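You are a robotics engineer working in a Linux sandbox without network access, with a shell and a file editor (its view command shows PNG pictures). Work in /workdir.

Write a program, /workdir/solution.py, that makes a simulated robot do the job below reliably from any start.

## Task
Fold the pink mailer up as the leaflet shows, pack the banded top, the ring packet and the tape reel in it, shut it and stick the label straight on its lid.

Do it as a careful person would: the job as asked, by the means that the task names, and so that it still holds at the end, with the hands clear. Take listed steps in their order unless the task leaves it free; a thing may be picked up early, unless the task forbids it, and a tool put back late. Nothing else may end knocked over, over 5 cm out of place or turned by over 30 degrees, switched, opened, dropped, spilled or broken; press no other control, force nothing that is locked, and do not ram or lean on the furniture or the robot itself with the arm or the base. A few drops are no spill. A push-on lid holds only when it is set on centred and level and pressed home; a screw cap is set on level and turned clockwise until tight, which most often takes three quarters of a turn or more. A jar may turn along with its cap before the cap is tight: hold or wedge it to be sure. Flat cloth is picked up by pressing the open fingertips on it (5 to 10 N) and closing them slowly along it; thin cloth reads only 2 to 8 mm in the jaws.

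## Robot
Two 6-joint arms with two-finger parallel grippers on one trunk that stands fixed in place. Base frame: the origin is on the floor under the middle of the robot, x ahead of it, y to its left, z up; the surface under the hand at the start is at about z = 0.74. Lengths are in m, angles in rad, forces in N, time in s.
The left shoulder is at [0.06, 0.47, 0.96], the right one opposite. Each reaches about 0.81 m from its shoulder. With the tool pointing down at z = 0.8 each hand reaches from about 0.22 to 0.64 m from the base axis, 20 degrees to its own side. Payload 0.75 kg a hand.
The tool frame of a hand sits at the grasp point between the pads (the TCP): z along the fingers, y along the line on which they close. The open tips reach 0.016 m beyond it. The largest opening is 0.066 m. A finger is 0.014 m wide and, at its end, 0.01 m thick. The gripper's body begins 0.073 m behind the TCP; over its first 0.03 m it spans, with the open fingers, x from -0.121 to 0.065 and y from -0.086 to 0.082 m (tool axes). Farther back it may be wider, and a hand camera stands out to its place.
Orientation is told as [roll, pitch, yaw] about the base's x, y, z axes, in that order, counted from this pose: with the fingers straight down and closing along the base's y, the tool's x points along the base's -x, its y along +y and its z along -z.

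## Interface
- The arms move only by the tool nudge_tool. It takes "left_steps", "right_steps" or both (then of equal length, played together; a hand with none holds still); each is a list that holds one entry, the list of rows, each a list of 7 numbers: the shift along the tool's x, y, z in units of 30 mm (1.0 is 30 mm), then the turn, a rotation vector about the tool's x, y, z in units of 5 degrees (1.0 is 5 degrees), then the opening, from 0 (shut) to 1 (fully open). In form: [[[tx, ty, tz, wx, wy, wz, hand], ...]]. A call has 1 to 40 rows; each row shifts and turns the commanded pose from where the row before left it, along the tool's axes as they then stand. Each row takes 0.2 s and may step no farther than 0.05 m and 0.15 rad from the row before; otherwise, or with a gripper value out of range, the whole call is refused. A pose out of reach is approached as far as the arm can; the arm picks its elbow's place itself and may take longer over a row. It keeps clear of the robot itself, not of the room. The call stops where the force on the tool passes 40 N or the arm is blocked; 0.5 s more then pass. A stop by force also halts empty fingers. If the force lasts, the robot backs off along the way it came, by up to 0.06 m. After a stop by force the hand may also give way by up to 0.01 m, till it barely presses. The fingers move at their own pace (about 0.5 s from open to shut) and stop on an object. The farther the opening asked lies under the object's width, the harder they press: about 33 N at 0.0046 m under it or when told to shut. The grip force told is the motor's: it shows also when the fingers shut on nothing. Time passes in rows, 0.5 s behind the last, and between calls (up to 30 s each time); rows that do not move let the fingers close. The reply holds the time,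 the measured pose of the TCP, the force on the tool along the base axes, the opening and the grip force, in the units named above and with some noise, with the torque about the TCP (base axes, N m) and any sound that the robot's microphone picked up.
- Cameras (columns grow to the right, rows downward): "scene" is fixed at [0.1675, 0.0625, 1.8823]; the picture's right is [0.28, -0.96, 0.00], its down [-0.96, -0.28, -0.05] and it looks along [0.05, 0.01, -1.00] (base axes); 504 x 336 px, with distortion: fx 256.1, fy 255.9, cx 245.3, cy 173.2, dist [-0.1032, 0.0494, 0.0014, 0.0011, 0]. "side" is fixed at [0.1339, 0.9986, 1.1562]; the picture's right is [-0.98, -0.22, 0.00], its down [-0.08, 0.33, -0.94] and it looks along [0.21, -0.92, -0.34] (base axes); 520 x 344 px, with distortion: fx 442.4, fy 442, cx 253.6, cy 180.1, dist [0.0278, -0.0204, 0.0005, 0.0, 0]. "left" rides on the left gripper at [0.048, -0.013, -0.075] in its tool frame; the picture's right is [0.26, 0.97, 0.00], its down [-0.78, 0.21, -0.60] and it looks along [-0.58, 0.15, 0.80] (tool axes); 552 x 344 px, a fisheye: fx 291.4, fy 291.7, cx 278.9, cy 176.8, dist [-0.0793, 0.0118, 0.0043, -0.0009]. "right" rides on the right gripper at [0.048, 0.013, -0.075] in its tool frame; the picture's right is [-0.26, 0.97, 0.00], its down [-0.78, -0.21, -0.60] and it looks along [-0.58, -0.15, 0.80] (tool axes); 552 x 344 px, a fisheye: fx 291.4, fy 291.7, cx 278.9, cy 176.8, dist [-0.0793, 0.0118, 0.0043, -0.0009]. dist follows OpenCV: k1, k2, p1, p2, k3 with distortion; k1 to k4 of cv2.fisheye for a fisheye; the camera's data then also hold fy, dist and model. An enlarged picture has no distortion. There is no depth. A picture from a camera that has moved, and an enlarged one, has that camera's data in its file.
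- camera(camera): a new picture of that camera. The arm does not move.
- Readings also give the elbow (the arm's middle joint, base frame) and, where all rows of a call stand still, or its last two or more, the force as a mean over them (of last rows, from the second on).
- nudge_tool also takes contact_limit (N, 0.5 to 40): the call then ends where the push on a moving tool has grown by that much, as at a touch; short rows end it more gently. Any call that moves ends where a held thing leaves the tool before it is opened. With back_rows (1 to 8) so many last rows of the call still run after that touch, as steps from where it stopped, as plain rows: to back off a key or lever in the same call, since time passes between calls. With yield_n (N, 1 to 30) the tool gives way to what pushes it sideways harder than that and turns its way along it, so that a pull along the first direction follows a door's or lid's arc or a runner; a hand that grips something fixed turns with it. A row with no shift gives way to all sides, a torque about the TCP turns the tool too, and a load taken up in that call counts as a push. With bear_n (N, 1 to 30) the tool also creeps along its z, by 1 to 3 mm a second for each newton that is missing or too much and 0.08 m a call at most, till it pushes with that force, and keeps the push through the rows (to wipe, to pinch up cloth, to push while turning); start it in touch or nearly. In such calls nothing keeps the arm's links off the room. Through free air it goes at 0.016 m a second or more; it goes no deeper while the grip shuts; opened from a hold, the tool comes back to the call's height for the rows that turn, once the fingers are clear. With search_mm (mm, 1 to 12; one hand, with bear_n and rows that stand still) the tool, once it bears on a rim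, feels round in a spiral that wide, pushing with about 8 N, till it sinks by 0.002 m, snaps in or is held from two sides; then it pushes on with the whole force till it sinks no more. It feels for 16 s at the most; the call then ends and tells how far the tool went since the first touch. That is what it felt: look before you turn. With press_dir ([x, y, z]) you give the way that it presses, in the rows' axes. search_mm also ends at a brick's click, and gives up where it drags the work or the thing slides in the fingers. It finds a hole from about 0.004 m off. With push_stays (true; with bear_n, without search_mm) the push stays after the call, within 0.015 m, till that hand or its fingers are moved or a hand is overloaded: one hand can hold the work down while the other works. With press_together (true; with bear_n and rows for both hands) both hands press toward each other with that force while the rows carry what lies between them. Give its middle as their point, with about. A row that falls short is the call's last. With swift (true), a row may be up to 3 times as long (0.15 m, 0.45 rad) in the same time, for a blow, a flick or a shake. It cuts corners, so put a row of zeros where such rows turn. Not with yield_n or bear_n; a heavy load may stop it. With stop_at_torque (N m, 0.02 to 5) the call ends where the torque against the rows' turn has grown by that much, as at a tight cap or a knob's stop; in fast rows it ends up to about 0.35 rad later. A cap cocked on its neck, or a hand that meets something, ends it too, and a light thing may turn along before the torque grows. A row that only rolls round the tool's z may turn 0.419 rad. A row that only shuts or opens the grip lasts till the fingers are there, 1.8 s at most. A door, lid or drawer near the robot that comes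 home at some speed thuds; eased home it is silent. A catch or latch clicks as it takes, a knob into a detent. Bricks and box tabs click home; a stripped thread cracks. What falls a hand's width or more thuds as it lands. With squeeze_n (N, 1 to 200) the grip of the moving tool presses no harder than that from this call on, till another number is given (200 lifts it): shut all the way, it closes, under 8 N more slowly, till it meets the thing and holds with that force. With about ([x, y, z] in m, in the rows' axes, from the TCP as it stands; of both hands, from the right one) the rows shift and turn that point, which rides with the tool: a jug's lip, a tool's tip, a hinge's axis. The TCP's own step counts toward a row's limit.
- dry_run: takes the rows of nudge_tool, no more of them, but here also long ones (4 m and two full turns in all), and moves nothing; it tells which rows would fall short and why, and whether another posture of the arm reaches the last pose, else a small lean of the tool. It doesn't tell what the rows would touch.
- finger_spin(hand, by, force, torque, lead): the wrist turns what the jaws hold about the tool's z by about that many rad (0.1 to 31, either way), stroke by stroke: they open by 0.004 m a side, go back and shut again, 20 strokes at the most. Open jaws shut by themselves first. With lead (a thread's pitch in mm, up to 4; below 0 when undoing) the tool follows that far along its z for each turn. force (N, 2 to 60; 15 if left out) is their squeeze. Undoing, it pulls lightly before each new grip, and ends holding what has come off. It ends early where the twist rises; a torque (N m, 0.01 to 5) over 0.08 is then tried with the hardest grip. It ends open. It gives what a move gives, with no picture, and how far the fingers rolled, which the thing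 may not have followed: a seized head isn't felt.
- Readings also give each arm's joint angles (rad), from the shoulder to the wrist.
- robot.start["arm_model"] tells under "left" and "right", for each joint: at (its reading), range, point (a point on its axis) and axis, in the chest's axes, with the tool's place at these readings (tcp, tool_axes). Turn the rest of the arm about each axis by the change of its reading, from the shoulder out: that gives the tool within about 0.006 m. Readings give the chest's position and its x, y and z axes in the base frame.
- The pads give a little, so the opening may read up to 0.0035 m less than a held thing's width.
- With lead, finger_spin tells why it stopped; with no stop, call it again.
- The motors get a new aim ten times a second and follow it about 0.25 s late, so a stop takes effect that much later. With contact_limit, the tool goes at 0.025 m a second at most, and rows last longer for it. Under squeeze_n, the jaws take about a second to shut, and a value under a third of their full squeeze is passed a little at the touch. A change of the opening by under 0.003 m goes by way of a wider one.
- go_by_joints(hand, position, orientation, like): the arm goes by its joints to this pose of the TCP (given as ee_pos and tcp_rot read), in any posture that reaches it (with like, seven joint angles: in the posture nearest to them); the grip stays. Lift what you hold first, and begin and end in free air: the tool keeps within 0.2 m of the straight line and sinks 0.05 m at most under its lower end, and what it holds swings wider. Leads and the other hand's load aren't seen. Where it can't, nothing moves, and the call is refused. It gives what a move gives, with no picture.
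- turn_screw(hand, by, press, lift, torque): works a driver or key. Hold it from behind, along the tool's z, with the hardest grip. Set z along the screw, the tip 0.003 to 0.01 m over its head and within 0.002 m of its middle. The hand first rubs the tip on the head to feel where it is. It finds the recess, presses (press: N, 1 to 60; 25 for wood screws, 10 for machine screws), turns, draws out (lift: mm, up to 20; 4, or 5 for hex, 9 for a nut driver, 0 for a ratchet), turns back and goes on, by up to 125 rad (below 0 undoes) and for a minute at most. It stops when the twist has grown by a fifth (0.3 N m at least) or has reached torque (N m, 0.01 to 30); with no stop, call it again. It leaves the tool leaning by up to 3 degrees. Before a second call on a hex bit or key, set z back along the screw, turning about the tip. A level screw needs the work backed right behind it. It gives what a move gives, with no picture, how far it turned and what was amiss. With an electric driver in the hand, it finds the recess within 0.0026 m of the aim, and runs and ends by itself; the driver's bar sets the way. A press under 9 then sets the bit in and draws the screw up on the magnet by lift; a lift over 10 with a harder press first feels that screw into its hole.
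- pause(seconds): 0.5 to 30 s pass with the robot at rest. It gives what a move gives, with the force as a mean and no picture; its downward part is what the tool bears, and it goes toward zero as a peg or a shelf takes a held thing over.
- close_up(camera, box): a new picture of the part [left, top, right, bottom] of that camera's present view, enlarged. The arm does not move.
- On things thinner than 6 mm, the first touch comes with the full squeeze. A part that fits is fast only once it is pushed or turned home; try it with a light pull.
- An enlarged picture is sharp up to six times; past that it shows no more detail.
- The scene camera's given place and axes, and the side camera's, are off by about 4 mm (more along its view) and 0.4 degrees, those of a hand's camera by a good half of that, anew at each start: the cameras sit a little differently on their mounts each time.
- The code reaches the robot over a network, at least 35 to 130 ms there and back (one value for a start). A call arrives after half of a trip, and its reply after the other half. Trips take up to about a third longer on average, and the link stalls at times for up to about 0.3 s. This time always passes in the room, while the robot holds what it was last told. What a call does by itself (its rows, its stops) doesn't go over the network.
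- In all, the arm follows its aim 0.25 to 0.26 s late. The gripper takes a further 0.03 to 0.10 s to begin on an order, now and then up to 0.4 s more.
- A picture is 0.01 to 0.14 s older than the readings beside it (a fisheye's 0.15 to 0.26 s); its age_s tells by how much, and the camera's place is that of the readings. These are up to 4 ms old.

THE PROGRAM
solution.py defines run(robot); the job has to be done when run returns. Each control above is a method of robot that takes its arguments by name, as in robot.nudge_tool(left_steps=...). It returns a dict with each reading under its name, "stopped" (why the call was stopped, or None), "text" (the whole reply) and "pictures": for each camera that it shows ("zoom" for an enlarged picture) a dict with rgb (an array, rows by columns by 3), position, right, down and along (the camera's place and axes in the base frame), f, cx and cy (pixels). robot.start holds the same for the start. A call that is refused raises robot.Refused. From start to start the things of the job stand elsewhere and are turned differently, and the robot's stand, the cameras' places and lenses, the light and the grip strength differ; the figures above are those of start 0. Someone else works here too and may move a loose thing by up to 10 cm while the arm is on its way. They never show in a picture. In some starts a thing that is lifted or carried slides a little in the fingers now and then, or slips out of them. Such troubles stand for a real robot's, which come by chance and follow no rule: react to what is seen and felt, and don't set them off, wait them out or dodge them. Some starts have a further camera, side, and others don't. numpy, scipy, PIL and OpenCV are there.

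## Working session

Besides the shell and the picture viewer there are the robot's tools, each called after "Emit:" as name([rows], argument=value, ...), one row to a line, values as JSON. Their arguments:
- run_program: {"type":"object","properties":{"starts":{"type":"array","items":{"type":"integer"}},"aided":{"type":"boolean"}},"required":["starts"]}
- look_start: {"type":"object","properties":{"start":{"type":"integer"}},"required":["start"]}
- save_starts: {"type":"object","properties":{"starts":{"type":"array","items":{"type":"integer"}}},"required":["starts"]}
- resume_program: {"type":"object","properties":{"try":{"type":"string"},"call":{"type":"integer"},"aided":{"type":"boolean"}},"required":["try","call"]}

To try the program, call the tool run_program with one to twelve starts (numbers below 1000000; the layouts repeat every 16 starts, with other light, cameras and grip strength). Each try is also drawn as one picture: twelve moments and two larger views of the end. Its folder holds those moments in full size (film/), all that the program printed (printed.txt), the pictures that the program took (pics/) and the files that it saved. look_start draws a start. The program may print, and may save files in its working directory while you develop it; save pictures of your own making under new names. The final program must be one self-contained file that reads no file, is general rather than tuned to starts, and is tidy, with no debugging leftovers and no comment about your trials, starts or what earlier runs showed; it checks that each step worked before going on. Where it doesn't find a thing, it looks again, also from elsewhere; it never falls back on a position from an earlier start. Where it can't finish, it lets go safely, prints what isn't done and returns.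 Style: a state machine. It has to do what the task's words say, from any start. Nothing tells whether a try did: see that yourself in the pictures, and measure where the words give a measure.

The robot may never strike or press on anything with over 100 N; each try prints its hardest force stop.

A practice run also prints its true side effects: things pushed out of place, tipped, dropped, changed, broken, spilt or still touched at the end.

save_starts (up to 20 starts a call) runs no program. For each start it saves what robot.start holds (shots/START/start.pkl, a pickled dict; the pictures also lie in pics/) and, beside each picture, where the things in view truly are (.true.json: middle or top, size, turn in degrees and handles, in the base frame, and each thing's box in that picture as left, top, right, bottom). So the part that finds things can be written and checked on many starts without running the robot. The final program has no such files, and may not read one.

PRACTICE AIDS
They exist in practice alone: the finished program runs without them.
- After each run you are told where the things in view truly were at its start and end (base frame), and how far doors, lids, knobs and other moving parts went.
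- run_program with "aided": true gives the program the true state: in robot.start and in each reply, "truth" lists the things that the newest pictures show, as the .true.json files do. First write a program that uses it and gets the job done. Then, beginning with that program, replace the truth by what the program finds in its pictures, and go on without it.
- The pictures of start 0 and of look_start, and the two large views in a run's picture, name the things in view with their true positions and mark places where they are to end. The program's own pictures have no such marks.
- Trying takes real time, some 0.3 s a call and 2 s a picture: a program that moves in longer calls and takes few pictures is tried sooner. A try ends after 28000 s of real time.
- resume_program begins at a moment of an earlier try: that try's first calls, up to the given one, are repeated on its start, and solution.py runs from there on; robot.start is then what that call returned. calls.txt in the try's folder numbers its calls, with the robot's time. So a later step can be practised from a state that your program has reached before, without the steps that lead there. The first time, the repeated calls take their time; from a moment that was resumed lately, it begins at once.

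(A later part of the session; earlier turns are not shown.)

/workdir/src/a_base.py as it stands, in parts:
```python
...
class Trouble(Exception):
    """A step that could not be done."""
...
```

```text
truly, parts that move: pink mailer back wall turns from 90 (shut) to 0 (open) degrees: -0 at the start, -0 to -0 on the way, -0 at the end; pink mailer right back ear turns from 90 (shut) to 0 (open) degrees: 0 at the start, 0 to 0.1 on the way, 0.1 at the end; pink mailer right outer wall turns from 90 (shut) to 0 (open) degrees: -0 at the start, -0 to 0.1 on the way, 0.1 at the end; pink mailer front wall turns from 90 (shut) to 0 (open) degrees: -0 at the start, -0 to 0.3 on the way, 0.3 at the end; pink mailer left back ear turns from 90 (shut) to 0 (open) degrees: 0 at the start, 0 to 0.5 on the way, 0.5 at the end; pink mailer lid turns from 90 (shut) to 0 (open) degrees: -0 at the start, -0 to -0 on the way, 0 at the end; pink mailer left outer wall turns from 90 (shut) to 0 (open) degrees: -0 at the start, -0 to 0.5 on the way, -0 at the end; pink mailer right front ear turns from 90 (shut) to 0 (open) degrees: -0 at the start, -0 to 0.2 on the way, 0.2 at the end
Stopped: the left hand does not hold the card. Not done: fold the mailer up; pack the banded top; pack the ring packet; pack the tape reel; shut the lid; stick the label on.

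start 35: the program ran to its end; ended at 950 s after 459 calls; force stops 0; side effects: none; picture: runs/095_start35/film.png
truly, at the start (base frame, m): pink mailer middle [0.327, -0.014, 0.741], turned -125.0 degrees; banded top middle [0.421, 0.355, 0.757], turned -90.0 degrees; pink mailer inside top [0.33, -0.016, 0.743], turned -125.0 degrees; ring packet middle [0.439, 0.491, 0.748], turned -4.0 degrees; tape reel middle [0.275, 0.341, 0.757], turned -94.0 degrees; label middle [0.325, -0.325, 0.815], turned -90.0 degrees; small green board middle [0.352, 0.36, 0.744], turned -94.0 degrees; pink mailer left inner wall middle [0.442, 0.149, 0.741], turned to 0.0 degrees (shut 90.0, open 0.0); pink mailer left front ear middle [0.317, 0.118, 0.741], turned to -0.0 degrees (shut 90.0, open 0.0); pink mailer left wall top middle [0.419, 0.117, 0.741], turned to 0.0 degrees (shut 90.0, open 0.0); pink mailer front wall middle [0.257, 0.035, 0.741], turned to -0.0 degrees (shut 90.0, open 0.0); pink mailer right front ear middle [0.2, -0.048, 0.741], turned to -0.0 degrees (shut 90.0, open 0.0); pink mailer right outer wall middle [0.258, -0.112, 0.741], turned to -0.0 degrees (shut 90.0, open 0.0); pink mailer left outer wall middle [0.396, 0.084, 0.741], turned to -0.0 degrees (shut 90.0, open 0.0); pink mailer back wall middle [0.397, -0.063, 0.741], turned to -0.0 degrees (shut 90.0, open 0.0); pink mailer right wall top middle [0.235, -0.144, 0.741], turned to 0.0 degrees (shut 90.0, open 0.0)
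truly, at the end (base frame, m): pink mailer middle [0.353, 0.031, 0.741], turned -93.0 degrees; banded top middle [0.366, 0.029, 0.751], turned -92.0 degrees; pink mailer inside top [0.356, 0.031, 0.743], turned -93.0 degrees; ring packet middle [0.361, 0.028, 0.768], turned 177.0 degrees; tape reel middle [0.355, 0.031, 0.784], turned -125.0 degrees; label middle [0.325, -0.325, 0.815], turned -90.0 degrees; label feeder middle [0.365, -0.325, 0.777], turned -90.0 degrees; small green board middle [0.351, 0.36, 0.744], turned -94.0 degrees; pink mailer left lid wing middle [0.392, 0.097, 0.863], turned to 99.6 degrees (shut 90.0, open 0.0); pink mailer left wall top middle [0.356, 0.111, 0.814], turned to 93.3 degrees (shut 90.0, open 0.0); skirt on a hanger middle [0.548, -0.725, 1.092], turned -178.0 degrees; pink mailer left front ear middle [0.325, 0.112, 0.778], turned to 89.4 degrees (shut 90.0, open 0.0); pink mailer left outer wall middle [0.356, 0.114, 0.778], turned to 89.6 degrees (shut 90.0, open 0.0); pink mailer left inner wall middle [0.356, 0.107, 0.779], turned to 86.2 degrees (shut 90.0, open 0.0); pink mailer left back ear middle [0.387, 0.11, 0.779], turned to 89.4 degrees (shut 90.0, open 0.0); pink mailer tuck flap middle [0.397, 0.029, 0.931], turned to 52.6 degrees (shut 90.0, open 0.0)
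truly, parts that move: pink mailer left inner wall turns from 90 (shut) to 0 (open) degrees: 0 at the start, 0 to 110.2 on the way, 86.2 at the end; pink mailer left front ear turns from 90 (shut) to 0 (open) degrees: -0 at the start, -6.9 to 160.1 on the way, 89.4 at the end; pink mailer left wall top turns from 90 (shut) to 0 (open) degrees: 0 at the start, 0 to 93.5 on the way, 93.3 at the end; pink mailer front wall turns from 90 (shut) to 0 (open) degrees: -0 at the start, -0 to 140 on the way, 84.1 at the end; pink mailer right front ear turns from 90 (shut) to 0 (open) degrees: -0 at the start, -6.9 to 158.4 on the way, 89.4 at the end; pink mailer right outer wall turns from 90 (shut) to 0 (open) degrees: -0 at the start, -1.6 to 90.3 on the way, 89.6 at the end; pink mailer left outer wall turns from 90 (shut) to 0 (open) degrees: -0 at the start, -1.7 to 90.5 on the way, 89.6 at the end; pink mailer back wall turns from 90 (shut) to 0 (open) degrees: -0 at the start, -0.5 to 92.9 on the way, 84 at the end
Stopped: the left wing of the lid is not folded. Not done: shut the lid; stick the label on.

start 36: the program ran to its end; ended at 1038 s after 506 calls; force stops 0; side effects: none; picture: runs/095_start36/film.png
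truly, at the start (base frame, m): pink mailer middle [0.295, -0.067, 0.741], turned -112.0 degrees; banded top middle [0.434, 0.316, 0.757], turned -83.0 degrees; pink mailer inside top [0.298, -0.068, 0.743], turned -112.0 degrees; ring packet middle [0.358, 0.332, 0.757], turned -95.0 degrees; tape reel middle [0.291, 0.283, 0.757], turned -87.0 degrees; label middle [0.329, -0.437, 0.815], turned -89.0 degrees; pink mailer front wall middle [0.216, -0.035, 0.741], turned to -0.0 degrees (shut 90.0, open 0.0); pink mailer back wall middle [0.374, -0.099, 0.741], turned to -0.0 degrees (shut 90.0, open 0.0); pink mailer right outer wall middle [0.249, -0.178, 0.741], turned to -0.0 degrees (shut 90.0, open 0.0); pink mailer right front ear middle [0.179, -0.129, 0.741], turned to -0.0 degrees (shut 90.0, open 0.0); pink mailer left front ear middle [0.255, 0.059, 0.741], turned to -0.0 degrees (shut 90.0, open 0.0); pink mailer left outer wall middle [0.34, 0.044, 0.741], turned to -0.0 degrees (shut 90.0, open 0.0); pink mailer right back ear middle [0.334, -0.192, 0.741], turned to 0.0 degrees (shut 90.0, open 0.0); pink mailer left back ear middle [0.411, -0.004, 0.741], turned to 0.0 degrees (shut 90.0, open 0.0); pink mailer right wall top middle [0.234, -0.215, 0.741], turned to 0.0 degrees (shut 90.0, open 0.0); pink mailer left wall top middle [0.355, 0.081, 0.741], turned to 0.0 degrees (shut 90.0, open 0.0)
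truly, at the end (base frame, m): pink mailer middle [0.351, 0.025, 0.741], turned -89.0 degrees; banded top middle [0.366, 0.023, 0.751], turned -89.0 degrees; ring packet middle [0.357, 0.024, 0.768], turned -179.0 degrees; tape reel middle [0.355, 0.027, 0.784], turned -133.0 degrees; label middle [0.361, 0.005, 0.814], turned -89.0 degrees; label feeder middle [0.369, -0.436, 0.777], turned -89.0 degrees; small green board middle [0.364, 0.312, 0.744], turned -87.0 degrees; pink mailer left wall top middle [0.35, 0.105, 0.815], turned to 79.8 degrees (shut 90.0, open 0.0); pink mailer left front ear middle [0.318, 0.104, 0.779], turned to 89.4 degrees (shut 90.0, open 0.0); pink mailer left outer wall middle [0.35, 0.108, 0.778], turned to 89.7 degrees (shut 90.0, open 0.0); pink mailer left inner wall middle [0.35, 0.101, 0.78], turned to 99.6 degrees (shut 90.0, open 0.0); pink mailer left lid wing middle [0.359, 0.094, 0.786], turned to 95.4 degrees (shut 90.0, open 0.0); pink mailer left back ear middle [0.379, 0.105, 0.778], turned to 89.4 degrees (shut 90.0, open 0.0); pink mailer right wall top middle [0.352, -0.055, 0.814], turned to 90.6 degrees (shut 90.0, open 0.0)
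truly, parts that move: pink mailer front wall turns from 90 (shut) to 0 (open) degrees: -0 at the start, -0 to 140.2 on the way, 82.9 at the end; pink mailer back wall turns from 90 (shut) to 0 (open) degrees: -0 at the start, -0.8 to 92.9 on the way, 86.7 at the end; pink mailer right outer wall turns from 90 (shut) to 0 (open) degrees: -0 at the start, -0.6 to 90.4 on the way, 89.6 at the end; pink mailer right front ear turns from 90 (shut) to 0 (open) degrees: -0 at the start, -7.3 to 156.9 on the way, 89.4 at the end; pink mailer left front ear turns from 90 (shut) to 0 (open) degrees: -0 at the start, -7.3 to 156.7 on the way, 89.4 at the end; pink mailer left outer wall turns from 90 (shut) to 0 (open) degrees: -0 at the start, -1.6 to 90.5 on the way, 89.7 at the end; pink mailer right back ear turns from 90 (shut) to 0 (open) degrees: 0 at the start, -16.7 to 148.4 on the way, 89.4 at the end; pink mailer left back ear turns from 90 (shut) to 0 (open) degrees: 0 at the start, -16.7 to 145.1 on the way, 89.4 at the end

start 37: the program ran to its end; ended at 815 s after 406 calls; force stops 0; side effects: none; picture: runs/095_start37/film.png
truly, at the start (base frame, m): pink mailer middle [0.334, 0.048, 0.741], turned -101.0 degrees; banded top middle [0.448, 0.372, 0.757], turned -83.0 degrees; pink mailer inside top [0.338, 0.047, 0.743], turned -101.0 degrees; ring packet middle [0.372, 0.389, 0.757], turned -95.0 degrees; tape reel middle [0.304, 0.341, 0.757], turned -87.0 degrees; label middle [0.324, -0.325, 0.815], turned -90.0 degrees; pink mailer right outer wall middle [0.31, -0.07, 0.741], turned to -0.0 degrees (shut 90.0, open 0.0); pink mailer right front ear middle [0.232, -0.035, 0.741], turned to -0.0 degrees (shut 90.0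, open 0.0); pink mailer right wall top middle [0.302, -0.109, 0.741], turned to 0.0 degrees (shut 90.0, open 0.0); pink mailer front wall middle [0.25, 0.065, 0.741], turned to -0.0 degrees (shut 90.0, open 0.0); pink mailer right inner wall middle [0.295, -0.147, 0.741], turned to 0.0 degrees (shut 90.0, open 0.0); pink mailer right back ear middle [0.396, -0.068, 0.741], turned to 0.0 degrees (shut 90.0, open 0.0); pink mailer left inner wall middle [0.373, 0.243, 0.741], turned to 0.0 degrees (shut 90.0, open 0.0); pink mailer left wall top middle [0.365, 0.205, 0.741], turned to 0.0 degrees (shut 90.0, open 0.0); pink mailer back wall middle [0.418, 0.031, 0.741], turned to -0.0 degrees (shut 90.0, open 0.0); small green board middle [0.378, 0.369, 0.744], turned -87.0 degrees
truly, at the end (base frame, m): pink mailer middle [0.292, 0.052, 0.741], turned -124.0 degrees; banded top middle [0.448, 0.372, 0.757], turned -83.0 degrees; pink mailer inside top [0.296, 0.05, 0.743], turned -124.0 degrees; ring packet middle [0.372, 0.389, 0.757], turned -95.0 degrees; tape reel middle [0.304, 0.341, 0.757], turned -87.0 degrees; label middle [0.324, -0.325, 0.815], turned -90.0 degrees; label feeder middle [0.365, -0.325, 0.777], turned -90.0 degrees; small green board middle [0.378, 0.369, 0.744], turned -87.0 degrees; pink mailer left wall top middle [0.338, 0.119, 0.815], turned to 90.4 degrees (shut 90.0, open 0.0); pink mailer right lid wing middle [0.304, -0.075, 0.856], turned to 3.8 degrees (shut 90.0, open 0.0); pink mailer left front ear middle [0.311, 0.137, 0.779], turned to 89.3 degrees (shut 90.0, open 0.0); skirt on a hanger middle [0.548, -0.725, 1.092], turned -178.0 degrees; pink mailer left lid wing middle [0.416, 0.088, 0.856], turned to 1.0 degrees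 (shut 90.0, open 0.0); pink mailer left outer wall middle [0.339, 0.122, 0.778], turned to 89.5 degrees (shut 90.0, open 0.0); pink mailer left inner wall middle [0.335, 0.116, 0.779], turned to 89.0 degrees (shut 90.0, open 0.0); pink mailer left back ear middle [0.369, 0.097, 0.781], turned to 89.3 degrees (shut 90.0, open 0.0)
truly, parts that move: pink mailer right outer wall turns from 90 (shut) to 0 (open) degrees: -0 at the start, -1.1 to 91 on the way, 89.6 at the end; pink mailer right front ear turns from 90 (shut) to 0 (open) degrees: -0 at the start, -6.2 to 157.3 on the way, 89.4 at the end; pink mailer right wall top turns from 90 (shut) to 0 (open) degrees: 0 at the start, -1.3 to 87.6 on the way, 79.7 at the end; pink mailer front wall turns from 90 (shut) to 0 (open) degrees: -0 at the start, -0 to 139.3 on the way, 82.9 at the end; pink mailer right inner wall turns from 90 (shut) to 0 (open) degrees: 0 at the start, 0 to 110.2 on the way, 99.5 at the end; pink mailer right back ear turns from 90 (shut) to 0 (open) degrees: 0 at the start, -8.2 to 146.6 on the way, 89.3 at the end; pink mailer left inner wall turns from 90 (shut) to 0 (open) degrees: 0 at the start, 0 to 111.4 on the way, 89 at the end; pink mailer left wall top turns from 90 (shut) to 0 (open) degrees: 0 at the start, 0 to 90.6 on the way, 90.4 at the end
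Stopped: the long walls do not stay upright. Not done: fold the mailer up; pack the banded top; pack the ring packet; pack the tape reel; shut the lid; stick the label on.

start 39: the program ran to its end; ended at 896 s after 440 calls; force stops 0; side effects: none; picture: runs/095_start39/film.png
truly, at the start (base frame, m): pink mailer middle [0.33, -0.059, 0.741], turned -112.0 degrees; banded top middle [0.418, 0.318, 0.757], turned -94.0 degrees; pink mailer inside top [0.333, -0.061, 0.743], turned -112.0 degrees; ring packet middle [0.347, 0.349, 0.757], turned -106.0 degrees; tape reel middle [0.271, 0.314, 0.757], turned -98.0 degrees; label middle [0.275, -0.375, 0.815], turned -90.0 degrees; pink mailer front wall middle [0.25, -0.028, 0.741], turned to -0.0 degrees (shut 90.0, open 0.0); pink mailer right front ear middle [0.214, -0.123, 0.741], turned to -0.0 degrees (shut 90.0, open 0.0); pink mailer right outer wall middle [0.285, -0.171, 0.741], turned to -0.0 degrees (shut 90.0, open 0.0); pink mailer back wall middle [0.409, -0.091, 0.741], turned to -0.0 degrees (shut 90.0, open 0.0); pink mailer left front ear middle [0.289, 0.066, 0.741], turned to -0.0 degrees (shut 90.0, open 0.0); small green board middle [0.349, 0.328, 0.744], turned -98.0 degrees; pink mailer right wall top middle [0.271, -0.208, 0.741], turned to 0.0 degrees (shut 90.0, open 0.0); pink mailer left outer wall middle [0.374, 0.052, 0.741], turned to -0.0 degrees (shut 90.0, open 0.0); pink mailer right back ear middle [0.37, -0.184, 0.741], turned to 0.0 degrees (shut 90.0, open 0.0); pink mailer left back ear middle [0.445, 0.004, 0.741], turned to 0.0 degrees (shut 90.0, open 0.0)
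truly, at the end (base frame, m): pink mailer middle [0.362, 0.031, 0.741], turned -90.0 degrees; banded top middle [0.379, 0.03, 0.751], turned -90.0 degrees; pink mailer inside top [0.366, 0.031, 0.743], turned -90.0 degrees; ring packet middle [0.372, 0.03, 0.768], turned 180.0 degrees; tape reel middle [0.37, 0.03, 0.784], turned -129.0 degrees; label middle [0.275, -0.375, 0.815], turned -90.0 degrees; label feeder middle [0.315, -0.375, 0.777], turned -90.0 degrees; small green board middle [0.349, 0.328, 0.744], turned -98.0 degrees; pink mailer left lid wing middle [0.423, 0.129, 0.86], turned to -3.5 degrees (shut 90.0, open 0.0); pink mailer left wall top middle [0.362, 0.111, 0.814], turned to 91.2 degrees (shut 90.0, open 0.0); skirt on a hanger middle [0.498, -0.775, 1.092], turned -178.0 degrees; pink mailer left front ear middle [0.33, 0.111, 0.779], turned to 89.4 degrees (shut 90.0, open 0.0); pink mailer left outer wall middle [0.362, 0.114, 0.778], turned to 89.6 degrees (shut 90.0, open 0.0); pink mailer left inner wall middle [0.362, 0.107, 0.779], turned to 88.2 degrees (shut 90.0, open 0.0); pink mailer tuck flap middle [0.399, 0.031, 0.931], turned to 50.7 degrees (shut 90.0, open 0.0); pink mailer left back ear middle [0.394, 0.111, 0.779], turned to 89.4 degrees (shut 90.0, open 0.0)
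truly, parts that move: pink mailer front wall turns from 90 (shut) to 0 (open) degrees: -0 at the start, -0 to 140.8 on the way, 83.3 at the end; pink mailer right front ear turns from 90 (shut) to 0 (open) degrees: -0 at the start, -8.6 to 156.6 on the way, 89.4 at the end; pink mailer right outer wall turns from 90 (shut) to 0 (open) degrees: -0 at the start, -1.9 to 90.3 on the way, 89.6 at the end; pink mailer back wall turns from 90 (shut) to 0 (open) degrees: -0 at the start, -0.7 to 92.8 on the way, 83.1 at the end; pink mailer left front ear turns from 90 (shut) to 0 (open) degrees: -0 at the start, -8.6 to 158.5 on the way, 89.4 at the end; pink mailer right wall top turns from 90 (shut) to 0 (open) degrees: 0 at the start, 0 to 88.3 on the way, 81.7 at the end; pink mailer left outer wall turns from 90 (shut) to 0 (open) degrees: -0 at the start, -1.8 to 90.3 on the way, 89.6 at the end; pink mailer right back ear turns from 90 (shut) to 0 (open) degrees: 0 at the start, -14.8 to 149.4 on the way, 89.4 at the end
Stopped: the right wing of the lid is not folded. Not done: shut the lid; stick the label on.

start 40: the program ran to its end; ended at 942 s after 494 calls; force stops 0; side effects: none; picture: runs/095_start40/film.png
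truly, at the start (base frame, m): pink mailer middle [0.299, 0.013, 0.741], turned -63.0 degrees; banded top middle [0.469, 0.357, 0.757], turned -84.0 degrees; pink mailer inside top [0.302, 0.015, 0.743], turned -63.0 degrees; ring packet middle [0.395, 0.529, 0.748], turned 124.0 degrees; tape reel middle [0.325, 0.326, 0.757], turned -88.0 degrees; label middle [0.326, -0.347, 0.815], turned -88.0 degrees; small green board middle [0.399, 0.354, 0.744], turned -88.0 degrees; pink mailer right back ear middle [0.42, -0.039, 0.741], turned to 0.0 degrees (shut 90.0, open 0.0); pink mailer right outer wall middle [0.354, -0.094, 0.741], turned to -0.0 degrees (shut 90.0, open 0.0); pink mailer back wall middle [0.375, 0.052, 0.741], turned to -0.0 degrees (shut 90.0, open 0.0); pink mailer right wall top middle [0.372, -0.129, 0.741], turned to 0.0 degrees (shut 90.0, open 0.0); pink mailer right front ear middle [0.27, -0.116, 0.741], turned to -0.0 degrees (shut 90.0, open 0.0); pink mailer front wall middle [0.223, -0.026, 0.741], turned to -0.0 degrees (shut 90.0, open 0.0); pink mailer left lid wing middle [0.403, 0.178, 0.741], turned to 0.0 degrees (shut 90.0, open 0.0); pink mailer right lid wing middle [0.493, 0.002, 0.741], turned to 0.0 degrees (shut 90.0, open 0.0); pink mailer right inner wall middle [0.39, -0.164, 0.741], turned to 0.0 degrees (shut 90.0, open 0.0)
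truly, at the end (base frame, m): pink mailer middle [0.361, 0.03, 0.741], turned -91.0 degrees; banded top middle [0.376, 0.029, 0.751], turned -91.0 degrees; pink mailer inside top [0.365, 0.03, 0.743], turned -91.0 degrees; ring packet middle [0.37, 0.028, 0.768], turned -1.0 degrees; tape reel middle [0.371, 0.03, 0.784], turned -134.0 degrees; label middle [0.326, -0.347, 0.815], turned -88.0 degrees; label feeder middle [0.367, -0.345, 0.777], turned -88.0 degrees; small green board middle [0.399, 0.354, 0.744], turned -88.0 degrees; pink mailer left lid wing middle [0.424, 0.128, 0.86], turned to -1.2 degrees (shut 90.0, open 0.0); pink mailer left wall top middle [0.362, 0.111, 0.814], turned to 92.7 degrees (shut 90.0, open 0.0); skirt on a hanger middle [0.548, -0.725, 1.092], turned -178.0 degrees; pink mailer left front ear middle [0.331, 0.111, 0.779], turned to 89.4 degrees (shut 90.0, open 0.0); pink mailer left outer wall middle [0.362, 0.114, 0.778], turned to 89.6 degrees (shut 90.0, open 0.0); pink mailer left inner wall middle [0.362, 0.107, 0.779], turned to 86.7 degrees (shut 90.0, open 0.0); pink mailer left back ear middle [0.394, 0.11, 0.779], turned to 89.4 degrees (shut 90.0, open 0.0); pink mailer tuck flap middle [0.4, 0.03, 0.931], turned to 52.1 degrees (shut 90.0, open 0.0)
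truly, parts that move: pink mailer right back ear turns from 90 (shut) to 0 (open) degrees: 0 at the start, -17.4 to 151.4 on the way, 89.4 at the end; pink mailer right outer wall turns from 90 (shut) to 0 (open) degrees: -0 at the start, -1.7 to 90 on the way, 89.6 at the end; pink mailer back wall turns from 90 (shut) to 0 (open) degrees: -0 at the start, -0.7 to 92.9 on the way, 84 at the end; pink mailer right wall top turns from 90 (shut) to 0 (open) degrees: 0 at the start, 0 to 92.2 on the way, 81.4 at the end; pink mailer right front ear turns from 90 (shut) to 0 (open) degrees: -0 at the start, -6.8 to 156.2 on the way, 89.4 at the end; pink mailer front wall turns from 90 (shut) to 0 (open) degrees: -0 at the start, -0 to 139.9 on the way, 84 at the end; pink mailer left lid wing turns from 90 (shut) to 0 (open) degrees: 0 at the start, -14.9 to 3.3 on the way, -1.2 at the end; pink mailer right lid wing turns from 90 (shut) to 0 (open) degrees: 0 at the start, -11.4 to 165.5 on the way, 164.1 at the end
Stopped: the right wing of the lid is not folded. Not done: shut the lid; stick the label on.

start 41: the program ran to its end; ended at 902 s after 447 calls; force stops 0; side effects: none; picture: runs/095_start41/film.png
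truly, at the start (base frame, m): pink mailer middle [0.355, 0.087, 0.741], turned -82.0 degrees; banded top middle [0.426, 0.525, 0.754], turned 14.0 degrees; pink mailer inside top [0.359, 0.087, 0.743], turned -82.0 degrees; ring packet middle [0.505, 0.423, 0.757], turned -113.0 degrees; tape reel middle [0.426, 0.397, 0.757], turned -105.0 degrees; label middle [0.374, -0.325, 0.815], turned -90.0 degrees; pink mailer front wall middle [0.27, 0.075, 0.741], turned to -0.0 degrees (shut 90.0, open 0.0); pink mailer right front ear middle [0.285, -0.026, 0.741], turned to -0.0 degrees (shut 90.0, open 0.0); pink mailer right outer wall middle [0.371, -0.032, 0.741], turned to -0.0 degrees (shut 90.0, open 0.0); pink mailer left front ear middle [0.258, 0.176, 0.741], turned to -0.0 degrees (shut 90.0, open 0.0); pink mailer right wall top middle [0.377, -0.072, 0.741], turned to 0.0 degrees (shut 90.0, open 0.0); pink mailer back wall middle [0.439, 0.098, 0.741], turned to -0.0 degrees (shut 90.0, open 0.0); pink mailer right back ear middle [0.452, -0.003, 0.741], turned to 0.0 degrees (shut 90.0, open 0.0); pink mailer left outer wall middle [0.338, 0.205, 0.741], turned to -0.0 degrees (shut 90.0, open 0.0); pink mailer right inner wall middle [0.382, -0.11, 0.741], turned to 0.0 degrees (shut 90.0, open 0.0); pink mailer left wall top middle [0.333, 0.245, 0.741], turned to 0.0 degrees (shut 90.0, open 0.0)
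truly, at the end (base frame, m): pink mailer middle [0.351, 0.031, 0.741], turned -90.0 degrees; banded top middle [0.365, 0.032, 0.751], turned -90.0 degrees; pink mailer inside top [0.355, 0.031, 0.743], turned -90.0 degrees; ring packet middle [0.36, 0.031, 0.768], turned -180.0 degrees; tape reel middle [0.359, 0.031, 0.784], turned -168.0 degrees; label middle [0.374, -0.325, 0.815], turned -90.0 degrees; label feeder middle [0.415, -0.325, 0.777], turned -90.0 degrees; pink mailer left lid wing middle [0.411, 0.13, 0.86], turned to -1.2 degrees (shut 90.0, open 0.0); small green board middle [0.505, 0.402, 0.744], turned -105.0 degrees; pink mailer left wall top middle [0.351, 0.111, 0.815], turned to 83.8 degrees (shut 90.0, open 0.0); pink mailer left front ear middle [0.318, 0.111, 0.779], turned to 89.4 degrees (shut 90.0, open 0.0); pink mailer left outer wall middle [0.351, 0.114, 0.778], turned to 89.6 degrees (shut 90.0, open 0.0); pink mailer left inner wall middle [0.351, 0.107, 0.78], turned to 95.6 degrees (shut 90.0, open 0.0); pink mailer tuck flap middle [0.389, 0.031, 0.931], turned to 51.6 degrees (shut 90.0, open 0.0); pink mailer left back ear middle [0.382, 0.111, 0.779], turned to 89.4 degrees (shut 90.0, open 0.0); pink mailer right lid wing middle [0.384, -0.038, 0.862], turned to 95.8 degrees (shut 90.0, open 0.0)
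truly, parts that move: pink mailer front wall turns from 90 (shut) to 0 (open) degrees: -0 at the start, -0 to 137 on the way, 81.5 at the end; pink mailer right front ear turns from 90 (shut) to 0 (open) degrees: -0 at the start, -2.9 to 157 on the way, 89.4 at the end; pink mailer right outer wall turns from 90 (shut) to 0 (open) degrees: -0 at the start, -1.5 to 90.5 on the way, 89.6 at the end; pink mailer left front ear turns from 90 (shut) to 0 (open) degrees: -0 at the start, -2.9 to 156.4 on the way, 89.4 at the end; pink mailer right wall top turns from 90 (shut) to 0 (open) degrees: 0 at the start, 0 to 84.2 on the way, 78.2 at the end; pink mailer back wall turns from 90 (shut) to 0 (open) degrees: -0 at the start, -0.4 to 92.9 on the way, 83.9 at the end; pink mailer right back ear turns from 90 (shut) to 0 (open) degrees: 0 at the start, -13.9 to 150.1 on the way, 89.4 at the end; pink mailer left outer wall turns from 90 (shut) to 0 (open) degrees: -0 at the start, -2.1 to 90.3 on the way, 89.6 at the end
Stopped: the right wing of the lid is not folded. Not done: shut the lid; stick the label on.

start 43: the program ran to its end; ended at 962 s after 467 calls; force stops 0; side effects: none; picture: runs/095_start43/film.png
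truly, at the start (base frame, m): pink mailer middle [0.348, -0.078, 0.741], turned -119.0 degrees; banded top middle [0.537, 0.413, 0.754], turned -3.0 degrees; pink mailer inside top [0.352, -0.08, 0.743], turned -119.0 degrees; ring packet middle [0.422, 0.336, 0.757], turned -95.0 degrees; tape reel middle [0.354, 0.288, 0.757], turned -87.0 degrees; label middle [0.325, -0.364, 0.815], turned -91.0 degrees; small green board middle [0.428, 0.316, 0.744], turned -87.0 degrees; pink mailer front wall middle [0.274, -0.037, 0.741], turned to -0.0 degrees (shut 90.0, open 0.0); pink mailer back wall middle [0.423, -0.12, 0.741], turned to -0.0 degrees (shut 90.0, open 0.0); pink mailer left inner wall middle [0.445, 0.096, 0.741], turned to 0.0 degrees (shut 90.0, open 0.0); pink mailer right outer wall middle [0.29, -0.183, 0.741], turned to -0.0 degrees (shut 90.0, open 0.0); pink mailer left outer wall middle [0.406, 0.027, 0.741], turned to -0.0 degrees (shut 90.0, open 0.0); pink mailer right front ear middle [0.225, -0.126, 0.741], turned to -0.0 degrees (shut 90.0, open 0.0); pink mailer left wall top middle [0.426, 0.062, 0.741], turned to 0.0 degrees (shut 90.0, open 0.0); pink mailer left front ear middle [0.324, 0.051, 0.741], turned to -0.0 degrees (shut 90.0, open 0.0); pink mailer right back ear middle [0.372, -0.208, 0.741], turned to 0.0 degrees (shut 90.0, open 0.0)
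truly, at the end (base frame, m): pink mailer middle [0.352, 0.031, 0.741], turned -90.0 degrees; banded top middle [0.367, 0.032, 0.751], turned -90.0 degrees; pink mailer inside top [0.356, 0.031, 0.743], turned -90.0 degrees; ring packet middle [0.359, 0.03, 0.768], turned -179.0 degrees; tape reel middle [0.358, 0.03, 0.784], turned -117.0 degrees; label middle [0.325, -0.364, 0.815], turned -91.0 degrees; label feeder middle [0.365, -0.365, 0.777], turned -91.0 degrees; small green board middle [0.428, 0.316, 0.744], turned -87.0 degrees; pink mailer left lid wing middle [0.387, 0.099, 0.863], turned to 98.5 degrees (shut 90.0, open 0.0); pink mailer left wall top middle [0.351, 0.111, 0.814], turned to 91.6 degrees (shut 90.0, open 0.0); pink mailer left front ear middle [0.32, 0.111, 0.779], turned to 89.4 degrees (shut 90.0, open 0.0); pink mailer left outer wall middle [0.351, 0.114, 0.778], turned to 89.6 degrees (shut 90.0, open 0.0); pink mailer left inner wall middle [0.351, 0.107, 0.779], turned to 87.9 degrees (shut 90.0, open 0.0); pink mailer left back ear middle [0.383, 0.111, 0.779], turned to 89.4 degrees (shut 90.0, open 0.0); pink mailer tuck flap middle [0.395, 0.031, 0.931], turned to 52.3 degrees (shut 90.0, open 0.0); pink mailer right lid wing middle [0.388, -0.042, 0.863], turned to 88.2 degrees (shut 90.0, open 0.0)
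truly, parts that move: pink mailer front wall turns from 90 (shut) to 0 (open) degrees: -0 at the start, -0 to 140.5 on the way, 83.5 at the end; pink mailer back wall turns from 90 (shut) to 0 (open) degrees: -0 at the start, -0.7 to 92.9 on the way, 83.2 at the end; pink mailer left inner wall turns from 90 (shut) to 0 (open) degrees: 0 at the start, -0.2 to 110 on the way, 87.9 at the end; pink mailer right outer wall turns from 90 (shut) to 0 (open) degrees: -0 at the start, -0.8 to 90 on the way, 89.5 at the end; pink mailer left outer wall turns from 90 (shut) to 0 (open) degrees: -0 at the start, -0.8 to 90.5 on the way, 89.6 at the end; pink mailer right front ear turns from 90 (shut) to 0 (open) degrees: -0 at the start, -7.9 to 158.1 on the way, 89.4 at the end; pink mailer left wall top turns from 90 (shut) to 0 (open) degrees: 0 at the start, 0 to 91.9 on the way, 91.6 at the end; pink mailer left front ear turns from 90 (shut) to 0 (open) degrees: -0 at the start, -7.9 to 158.8 on the way, 89.4 at the end
Stopped: the left wing of the lid is not folded. Not done: shut the lid; stick the label on.

start 46: the program ran to its end; ended at 720 s after 353 calls; force stops 0; side effects: none; picture: runs/095_start46/film.png
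truly, at the start (base frame, m): pink mailer middle [0.318, 0.046, 0.741], turned -69.0 degrees; banded top middle [0.425, 0.42, 0.757], turned -86.0 degrees; pink mailer inside top [0.322, 0.048, 0.743], turned -69.0 degrees; ring packet middle [0.468, 0.588, 0.748], turned 168.0 degrees; tape reel middle [0.261, 0.298, 0.75], turned -71.0 degrees; label middle [0.324, -0.275, 0.815], turned -90.0 degrees; small green board middle [0.355, 0.42, 0.744], turned -90.0 degrees; pink mailer left inner wall middle [0.249, 0.232, 0.741], turned to 0.0 degrees (shut 90.0, open 0.0); pink mailer left wall top middle [0.262, 0.196, 0.742], turned to -0.0 degrees (shut 90.0, open 0.0); pink mailer left back ear middle [0.361, 0.171, 0.741], turned to 0.0 degrees (shut 90.0, open 0.0); pink mailer front wall middle [0.239, 0.016, 0.741], turned to -0.0 degrees (shut 90.0, open 0.0); pink mailer left lid wing middle [0.441, 0.198, 0.741], turned to 0.0 degrees (shut 90.0, open 0.0); pink mailer right front ear middle [0.275, -0.078, 0.741], turned to -0.0 degrees (shut 90.0, open 0.0); pink mailer left outer wall middle [0.276, 0.159, 0.742], turned to 0.0 degrees (shut 90.0, open 0.0); pink mailer right outer wall middle [0.36, -0.066, 0.741], turned to -0.0 degrees (shut 90.0, open 0.0); pink mailer right wall top middle [0.374, -0.104, 0.741], turned to 0.0 degrees (shut 90.0, open 0.0)
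truly, at the end (base frame, m): pink mailer middle [0.36, 0.116, 0.741], turned -86.0 degrees; banded top middle [0.425, 0.42, 0.757], turned -86.0 degrees; pink mailer inside top [0.364, 0.117, 0.743], turned -86.0 degrees; ring packet middle [0.468, 0.588, 0.748], turned 168.0 degrees; tape reel middle [0.291, 0.398, 0.757], turned -70.0 degrees; label middle [0.324, -0.275, 0.815], turned -90.0 degrees; pink mailer left lid wing middle [0.414, 0.219, 0.86], turned to 1.1 degrees (shut 90.0, open 0.0); small green board middle [0.355, 0.42, 0.744], turned -90.0 degrees; label feeder middle [0.365, -0.275, 0.777], turned -90.0 degrees; pink mailer left wall top middle [0.354, 0.196, 0.814], turned to 91.3 degrees (shut 90.0, open 0.0); pink mailer tuck flap middle [0.432, 0.122, 0.941], turned to -0.0 degrees (shut 90.0, open 0.0); pink mailer left front ear middle [0.322, 0.194, 0.779], turned to 89.4 degrees (shut 90.0, open 0.0); pink mailer left outer wall middle [0.353, 0.2, 0.778], turned to 89.6 degrees (shut 90.0, open 0.0); pink mailer left inner wall middle [0.354, 0.193, 0.779], turned to 88.1 degrees (shut 90.0, open 0.0); pink mailer left back ear middle [0.385, 0.199, 0.779], turned to 89.4 degrees (shut 90.0, open 0.0); skirt on a hanger middle [0.548, -0.675, 1.092], turned -178.0 degrees
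truly, parts that move: pink mailer left inner wall turns from 90 (shut) to 0 (open) degrees: 0 at the start, -0.8 to 110.2 on the way, 88.1 at the end; pink mailer left wall top turns from 90 (shut) to 0 (open) degrees: -0 at the start, -0 to 91.3 on the way, 91.3 at the end; pink mailer left back ear turns from 90 (shut) to 0 (open) degrees: 0 at the start, -14.1 to 145.8 on the way, 89.4 at the end; pink mailer front wall turns from 90 (shut) to 0 (open) degrees: -0 at the start, -0 to 139.1 on the way, 83.3 at the end; pink mailer left lid wing turns from 90 (shut) to 0 (open) degrees: 0 at the start, 0 to 3.8 on the way, 1.1 at the end; pink mailer right front ear turns from 90 (shut) to 0 (open) degrees: -0 at the start, -6 to 157 on the way, 87.6 at the end; pink mailer left outer wall turns from 90 (shut) to 0 (open) degrees: 0 at the start, -1.9 to 90.5 on the way, 89.6 at the end; pink mailer right outer wall turns from 90 (shut) to 0 (open) degrees: -0 at the start, -1.7 to 3.8 on the way, -0.2 at the end
Stopped: the edge of the right side flap did not rise. Not done: fold the mailer up; pack the banded top; pack the ring packet; pack the tape reel; shut the lid; stick the label on.

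start 47: the program ran to its end; ended at 612 s after 300 calls; force stops 1, the hardest at 40 N; side effects: none; picture: runs/095_start47/film.png
truly, at the start (base frame, m): pink mailer middle [0.36, 0.106, 0.741], turned -61.0 degrees; banded top middle [0.475, 0.413, 0.757], turned -85.0 degrees; pink mailer inside top [0.364, 0.107, 0.743], turned -61.0 degrees; ring packet middle [0.474, 0.567, 0.748], turned -56.0 degrees; tape reel middle [0.33, 0.386, 0.757], turned -89.0 degrees; label middle [0.374, -0.275, 0.815], turned -90.0 degrees; pink mailer right front ear middle [0.336, -0.024, 0.741], turned to -0.0 degrees (shut 90.0, open 0.0); pink mailer front wall middle [0.286, 0.064, 0.741], turned to 0.0 degrees (shut 90.0, open 0.0); pink mailer right outer wall middle [0.418, 0.001, 0.741], turned to -0.0 degrees (shut 90.0, open 0.0); pink mailer right wall top middle [0.438, -0.034, 0.741], turned to 0.0 degrees (shut 90.0, open 0.0); pink mailer left front ear middle [0.237, 0.154, 0.741], turned to -0.0 degrees (shut 90.0, open 0.0); pink mailer right inner wall middle [0.456, -0.068, 0.741], turned to 0.0 degrees (shut 90.0, open 0.0); small green board middle [0.405, 0.412, 0.744], turned -89.0 degrees; pink mailer right back ear middle [0.483, 0.057, 0.741], turned to 0.0 degrees (shut 90.0, open 0.0); pink mailer back wall middle [0.435, 0.147, 0.741], turned to -0.0 degrees (shut 90.0, open 0.0); pink mailer left outer wall middle [0.302, 0.211, 0.741], turned to -0.0 degrees (shut 90.0, open 0.0)
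truly, at the end (base frame, m): pink mailer middle [0.354, 0.108, 0.741], turned -87.0 degrees; banded top middle [0.475, 0.413, 0.757], turned -85.0 degrees; pink mailer inside top [0.358, 0.109, 0.743], turned -87.0 degrees; ring packet middle [0.474, 0.567, 0.748], turned -56.0 degrees; tape reel middle [0.33, 0.386, 0.757], turned -89.0 degrees; label middle [0.374, -0.275, 0.815], turned -90.0 degrees; pink mailer left lid wing middle [0.414, 0.211, 0.859], turned to 1.2 degrees (shut 90.0, open 0.0); small green board middle [0.405, 0.412, 0.744], turned -89.0 degrees; label feeder middle [0.415, -0.275, 0.777], turned -90.0 degrees; pink mailer left wall top middle [0.35, 0.189, 0.815], turned to 84.7 degrees (shut 90.0, open 0.0); pink mailer tuck flap middle [0.432, 0.113, 0.94], turned to 0.0 degrees (shut 90.0, open 0.0); pink mailer left outer wall middle [0.349, 0.192, 0.778], turned to 89.6 degrees (shut 90.0, open 0.0); pink mailer left front ear middle [0.318, 0.187, 0.779], turned to 89.4 degrees (shut 90.0, open 0.0); pink mailer left inner wall middle [0.35, 0.185, 0.78], turned to 94.7 degrees (shut 90.0, open 0.0); pink mailer left back ear middle [0.382, 0.19, 0.779], turned to 89.3 degrees (shut 90.0, open 0.0); pink mailer lid middle [0.421, 0.112, 0.861], turned to -0.2 degrees (shut 90.0, open 0.0)
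truly, parts that move: pink mailer right front ear turns from 90 (shut) to 0 (open) degrees: -0 at the start, -5.2 to 158.3 on the way, 88.4 at the end; pink mailer front wall turns from 90 (shut) to 0 (open) degrees: 0 at the start, 0 to 138.6 on the way, 83.8 at the end; pink mailer right outer wall turns from 90 (shut) to 0 (open) degrees: -0 at the start, -0.6 to 90.4 on the way, 40.6 at the end; pink mailer right wall top turns from 90 (shut) to 0 (open) degrees: 0 at the start, 0 to 85 on the way, 59.4 at the end; pink mailer left front ear turns from 90 (shut) to 0 (open) degrees: -0 at the start, -5.2 to 157.5 on the way, 89.4 at the end; pink mailer right inner wall turns from 90 (shut) to 0 (open) degrees: 0 at the start, -0.1 to 111.3 on the way, 54.5 at the end; pink mailer right back ear turns from 90 (shut) to 0 (open) degrees: 0 at the start, -16.5 to 145.2 on the way, 80.3 at the end; pink mailer back wall turns from 90 (shut) to 0 (open) degrees: -0 at the start, -0.6 to 92.9 on the way, 81.6 at the end
Stopped: the mailer does not look as it should. Not done: fold the mailer up; pack the banded top; pack the ring packet; pack the tape reel; shut the lid; stick the label on.
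```

```bash
cd /workdir; cat > tr.sh <<'E'
#!/bin/bash
# troubles of a batch
for d in runs/$1*; do echo "#### $d"; grep -A1 "TROUBLE" $d/notes.txt | grep -v "^--" | cut -c1-${2:-200} | sed "s/Trouble(//; s/the readings are from after the stop.*measured one//" | awk -v full=${3:-1} '/TROUBLE/{k=$0; sub(/\[[0-9]+\]/,"",k); show=(c[k]++<full); if(show) print; else printf "%s again; ",$1; next} show{print}'; grep -h "MOVED\|REFUSED\|thud\|crack\|label-lid\|END" $d/notes.txt | cut -c1-170 | awk '/REFUSED/{r++; if(r>2) next} {print}'; done
E
chmod +x tr.sh; ./tr.sh 095
```

```text
#### runs/095_start32
  [236] TROUBLE 'the right hand does not hold the card') check_pinch:297<pinch_flap:293<raise_side:146
      L(-76,-12,81) e(0,1,1) F(-2,0,20) w48 R(183,-22,53) e(-1,0,-1) F(-2,1,2) w0 | F83 LBE91 LFE90 LI96 LO90 LT83 RFE88 RT7 | box(-5,6,1) y-0.3 t0
[264] again;   [362] TROUBLE Refusal('it found no way there; nothing moved') pick:516<lay_in:552<pack:184
       | LBE89 LFE89 LI89 LO90 LT91 | box(-3,5,1) y0.1 t0
[372] again; [382] again; [392] again;   [359] REFUSED go_by_joints it found no way there; nothing moved
  [362] REFUSED go_by_joints it found no way there; nothing moved
END undone: ['pack the tape reel', 'shut the lid', 'stick the label on'] t766 LBE89 LFE89 LI89 LO90 LT91 | box(-3,5,1) y0.1 t0
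    label-lid (378,-161,-46) yaw -2.0 tilt 0 [0.814, 0.816]
#### runs/095_start33
  [116] TROUBLE 'the back wall did not rise') lift_walls:99
       | LI8 LT15 | box(5,2,24) y-1.3 t27
  [167] TROUBLE 'the mailer has moved under the hand') hold:207<fold_front:115
      L(-150,0,5) e(-6,4,-1) F(0,2,11) w66 | B73 F56 LBE-4 LI8 LT8 | box(6,-3,2) y-0.7 t0
  [266] TROUBLE 'stopped in row 7 (left hand): the force on the tool passed its limit at 46 N (') roll_flap:459
      L(-73,-16,72) e(0,0,0) F(-4,-3,6) w32 R(142,1,7) e(0,0,0) F(2,-2,5) w66 | LBE100 LFE101 LI49 LO50 LT68 RBE80 RFE88 | box(6,-2,1) y-0.2 t0
  [304] TROUBLE 'the tab of the left side wall did not click') roll_side:159
      L(-79,-14,99) e(0,2,-1) F(9,7,-4) w33 R(151,14,7) e(9,14,1) F(2,3,20) w65 | F60 LBE80 LFE90 LI7 LO15 LT80 RBE80 RFE88 | box(18,28,2) y-7.3 t0
[346] again;   [359] TROUBLE 'the mailer does not look as it should') look:156<hold:203<roll_side:156
       | LFE90 LI7 LO16 LT80 | box(7,30,1) y-4.1 t0
END undone: ['fold the mailer up', 'pack the banded top', 'pack the ring packet', 'pack the tape reel', 'shut the lid', 'stick the label on'] t761 LFE90 LI7 LO16 LT80 | b
    label-lid (350,-173,-41) yaw 6.0 tilt 0 [0.814, 0.816]
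#### runs/095_start34
  [86] TROUBLE 'the left hand does not hold the card') check_pinch:297<pinch_flap:293<lift_walls:92
      L(-186,-19,52) e(-2,3,-1) F(0,1,2) w0 R(-1,-15,6) e(-2,0,0) F(3,-2,20) w0 |  | box(3,-4,1) y0.4 t0
[118] again; [148] again; [177] again; END undone: ['fold the mailer up', 'pack the banded top', 'pack the ring packet', 'pack the tape reel', 'shut the lid', 'stick the label on'] t309 LI3 LT6 | box(2,-3,2) y
    label-lid (363,-191,73) yaw 0.0 tilt 0 [0.814, 0.816]
#### runs/095_start35
  [370] TROUBLE 'the left wing of the lid is not folded') fold_wing:214
      R(184,0,240) e(-1,1,1) F(3,-5,-2) w66 | B84 F84 RBE89 RFE89 RI89 RW90 RO90 RT91 Tk53 | box(0,-5,1) y-0.4 t0
[399] again; [425] again; [451] again; END undone: ['shut the lid', 'stick the label on'] t950 LBE89 LFE89 LI86 LW100 LO90 LT93 Tk53 | box(0,-6,1) y-1.1 t0
    label-lid (357,-71,-46) yaw 3.0 tilt 0 [0.814, 0.816]
#### runs/095_start36
  [226] TROUBLE 'the right hand does not hold the card') check_pinch:297<pinch_flap:293<raise_side:146
      L(-78,-14,79) e(-1,0,-1) F(-1,-1,20) w48 R(182,-23,53) e(-1,-1,0) F(0,1,3) w0 | F83 LBE90 LFE90 LI100 LO90 LT79 RFE92 RT6 | box(-4,-1,1) y0.9 t0
  [401] TROUBLE 'the left wing of the lid is not folded') fold_wing:214
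      R(183,-2,241) e(-1,1,1) F(2,-2,1) w66 | B84 F83 RBE89 RFE89 RI89 RW86 RO90 RT90 Tk53 | box(1,-3,1) y-0.5 t0
END undone: [] t1038 LBE89 LFE89 LI100 LW95 LO90 LT80 RT91 | box(0,-2,1) y0.3 t0
    label-lid (20,4,2) yaw 0.0 tilt 3 [0.812, 0.816]
#### runs/095_start37
  [280] TROUBLE 'the long walls do not stay upright') erect_walls:139
      L(-74,4,80) e(0,1,0) F(1,-1,20) w48 R(211,91,171) e(0,0,1) F(-2,9,-3) w0 | B74 F82 LBE89 LFE89 LI90 LO90 LT89 RBE89 RT80 | box(2,-14,3) y-13.1 t1
[318] again; [356] again; [394] again; END undone: ['fold the mailer up', 'pack the banded top', 'pack the ring packet', 'pack the tape reel', 'shut the lid', 'stick the label on'] t814 LBE89 LFE89 LI89 LO90 L
    label-lid (295,154,-42) yaw 34.0 tilt 0 [0.814, 0.816]
#### runs/095_start39
  [351] TROUBLE 'the right wing of the lid is not folded') fold_wing:214
      L(-183,3,240) e(2,0,0) F(-2,-4,-2) w66 | LBE89 LFE89 LI89 LW-3 LO90 LT90 Lid5 Tk52 | box(-5,-1,1) y1.0 t0
[378] again; [406] again; [432] again; END undone: ['shut the lid', 'stick the label on'] t896 LBE89 LFE89 LI88 LW-4 LO90 LT91 Tk51 | box(-4,0,1) y1.2 t0
    label-lid (406,-147,-46) yaw 0.0 tilt 0 [0.814, 0.816]
#### runs/095_start40
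  [115] TROUBLE 'the back wall did not rise') lift_walls:99
       | LI8 LT12 | box(-4,2,25) y0.1 t28
  [292] TROUBLE 'the fingers did not get round the banded top') pick:527<lay_in:552<pack:184
      L(-320,120,28) e(0,8,16) F(-1,1,22) w62 | B84 LBE89 LFE89 LI88 LO90 LT92 | box(-6,-8,1) y-0.9 t0
  [385] TROUBLE 'the right wing of the lid is not folded') fold_wing:214
      L(-184,2,241) e(1,1,2) F(-3,-6,-3) w66 | LBE89 LFE89 LI87 LO90 LT92 Lid3 Tk53 | box(-6,-4,1) y-0.6 t0
[418] again; [450] again; [486] again;   [295] MOVED banded top [0.418, 0.348, 0.772] 294 [0.406, 0.349, 0.757] -94.0 0
  [357] REFUSED go_by_joints it found no way there; nothing moved
  [476] REFUSED go_by_joints it found no way there; nothing moved
END undone: ['shut the lid', 'stick the label on'] t942 LBE89 LFE89 LI87 LO90 LT93 Tk52 | box(-6,-4,1) y-0.8 t0
    label-lid (378,-88,-46) yaw 3.0 tilt 0 [0.814, 0.816]
#### runs/095_start41
  [301] TROUBLE 'the fingers did not get round the tape reel') pick:527<lay_in:552<pack:184
      L(-365,80,22) e(0,2,10) F(-3,-13,30) w61 | B81 LBE89 LFE89 LI98 LO90 LT81 | box(0,-8,1) y-0.1 t0
  [358] TROUBLE 'the right wing of the lid is not folded') fold_wing:214
      L(-184,-1,240) e(1,1,-1) F(-1,-3,0) w66 | B83 F81 LBE89 LFE89 LI97 LO90 LT82 Lid4 Tk52 | box(1,-7,1) y0.7 t0
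[385] again; [413] again; [439] again; END undone: ['shut the lid', 'stick the label on'] t901 LBE89 LFE89 LI96 LO90 LT84 RW96 Tk52 | box(0,-7,1) y0.1 t0
    label-lid (356,-37,-46) yaw 0.0 tilt 0 [0.814, 0.816]
#### runs/095_start43
  [374] TROUBLE 'the left wing of the lid is not folded') fold_wing:214
      R(183,-3,240) e(-2,1,1) F(3,-4,0) w66 | B83 F84 RBE89 RFE89 RI94 RW88 RO90 RT85 Tk53 | box(-1,-5,1) y-0.3 t0
[404] again; [433] again; [459] again; END undone: ['shut the lid', 'stick the label on'] t962 LBE89 LFE89 LI88 LW98 LO90 LT92 RW88 Tk52 | box(-1,-5,1) y-0.4 t0
    label-lid (395,-89,-46) yaw -1.0 tilt 0 [0.814, 0.816]
#### runs/095_start46
  [249] TROUBLE 'the right hand does not hold the card') check_pinch:297<pinch_flap:293<raise_side:146
      L(-77,-11,79) e(-3,2,-1) F(-1,-1,19) w48 R(182,-21,55) e(-2,1,2) F(-6,5,-3) w0 | F83 LBE91 LFE91 LI89 LO90 LT90 RFE88 RI3 RT6 | box(-2,1,1) y-1.0 t0
[279] again;   [310] TROUBLE 'the edge of the right side flap did not rise') pinch_flap:288<raise_side:146
      L(-77,-14,79) e(0,-1,-1) F(0,0,18) w47 R(217,-23,29) e(-2,-1,1) F(-7,6,-5) w56 | F83 LBE89 LFE89 LI88 LO90 LT91 RI30 RT6 | box(0,0,2) y-0.8 t0
[341] again; END undone: ['fold the mailer up', 'pack the banded top', 'pack the ring packet', 'pack the tape reel', 'shut the lid', 'stick the label on'] t719 LBE89 LFE89 LI88 LO90 L
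    label-lid (388,-126,-46) yaw -4.0 tilt 0 [0.814, 0.816]
#### runs/095_start47
  [241] TROUBLE 'stopped in row 9 (right hand): the force on the tool passed its limit at 40 N (') roll_flap:45
      L(-75,-12,80) e(0,0,0) F(-1,-3,5) w48 R(66,-16,75) e(0,0,0) F(1,-1,4) w34 | LBE90 LFE91 LI98 LO90 LT81 RBE114 RFE112 RI51 RO55 RT65 | box(1,4,1) y-0.7 t0
  [261] TROUBLE 'the mailer does not look as it should') look:156<hold:206<roll_side:156
      L(-76,-13,79) e(-1,1,-1) F(-1,-1,19) w48 | B82 F84 LBE89 LFE89 LI98 LO90 LT81 | box(2,3,3) y0.0 t1
[276] again; [292] again; END undone: ['fold the mailer up', 'pack the banded top', 'pack the ring packet', 'pack the tape reel', 'shut the lid', 'stick the label on'] t612 LBE89 LFE89 LI95 LO90 L
    label-lid (384,-67,-46) yaw -3.0 tilt 0 [0.814, 0.816]
```

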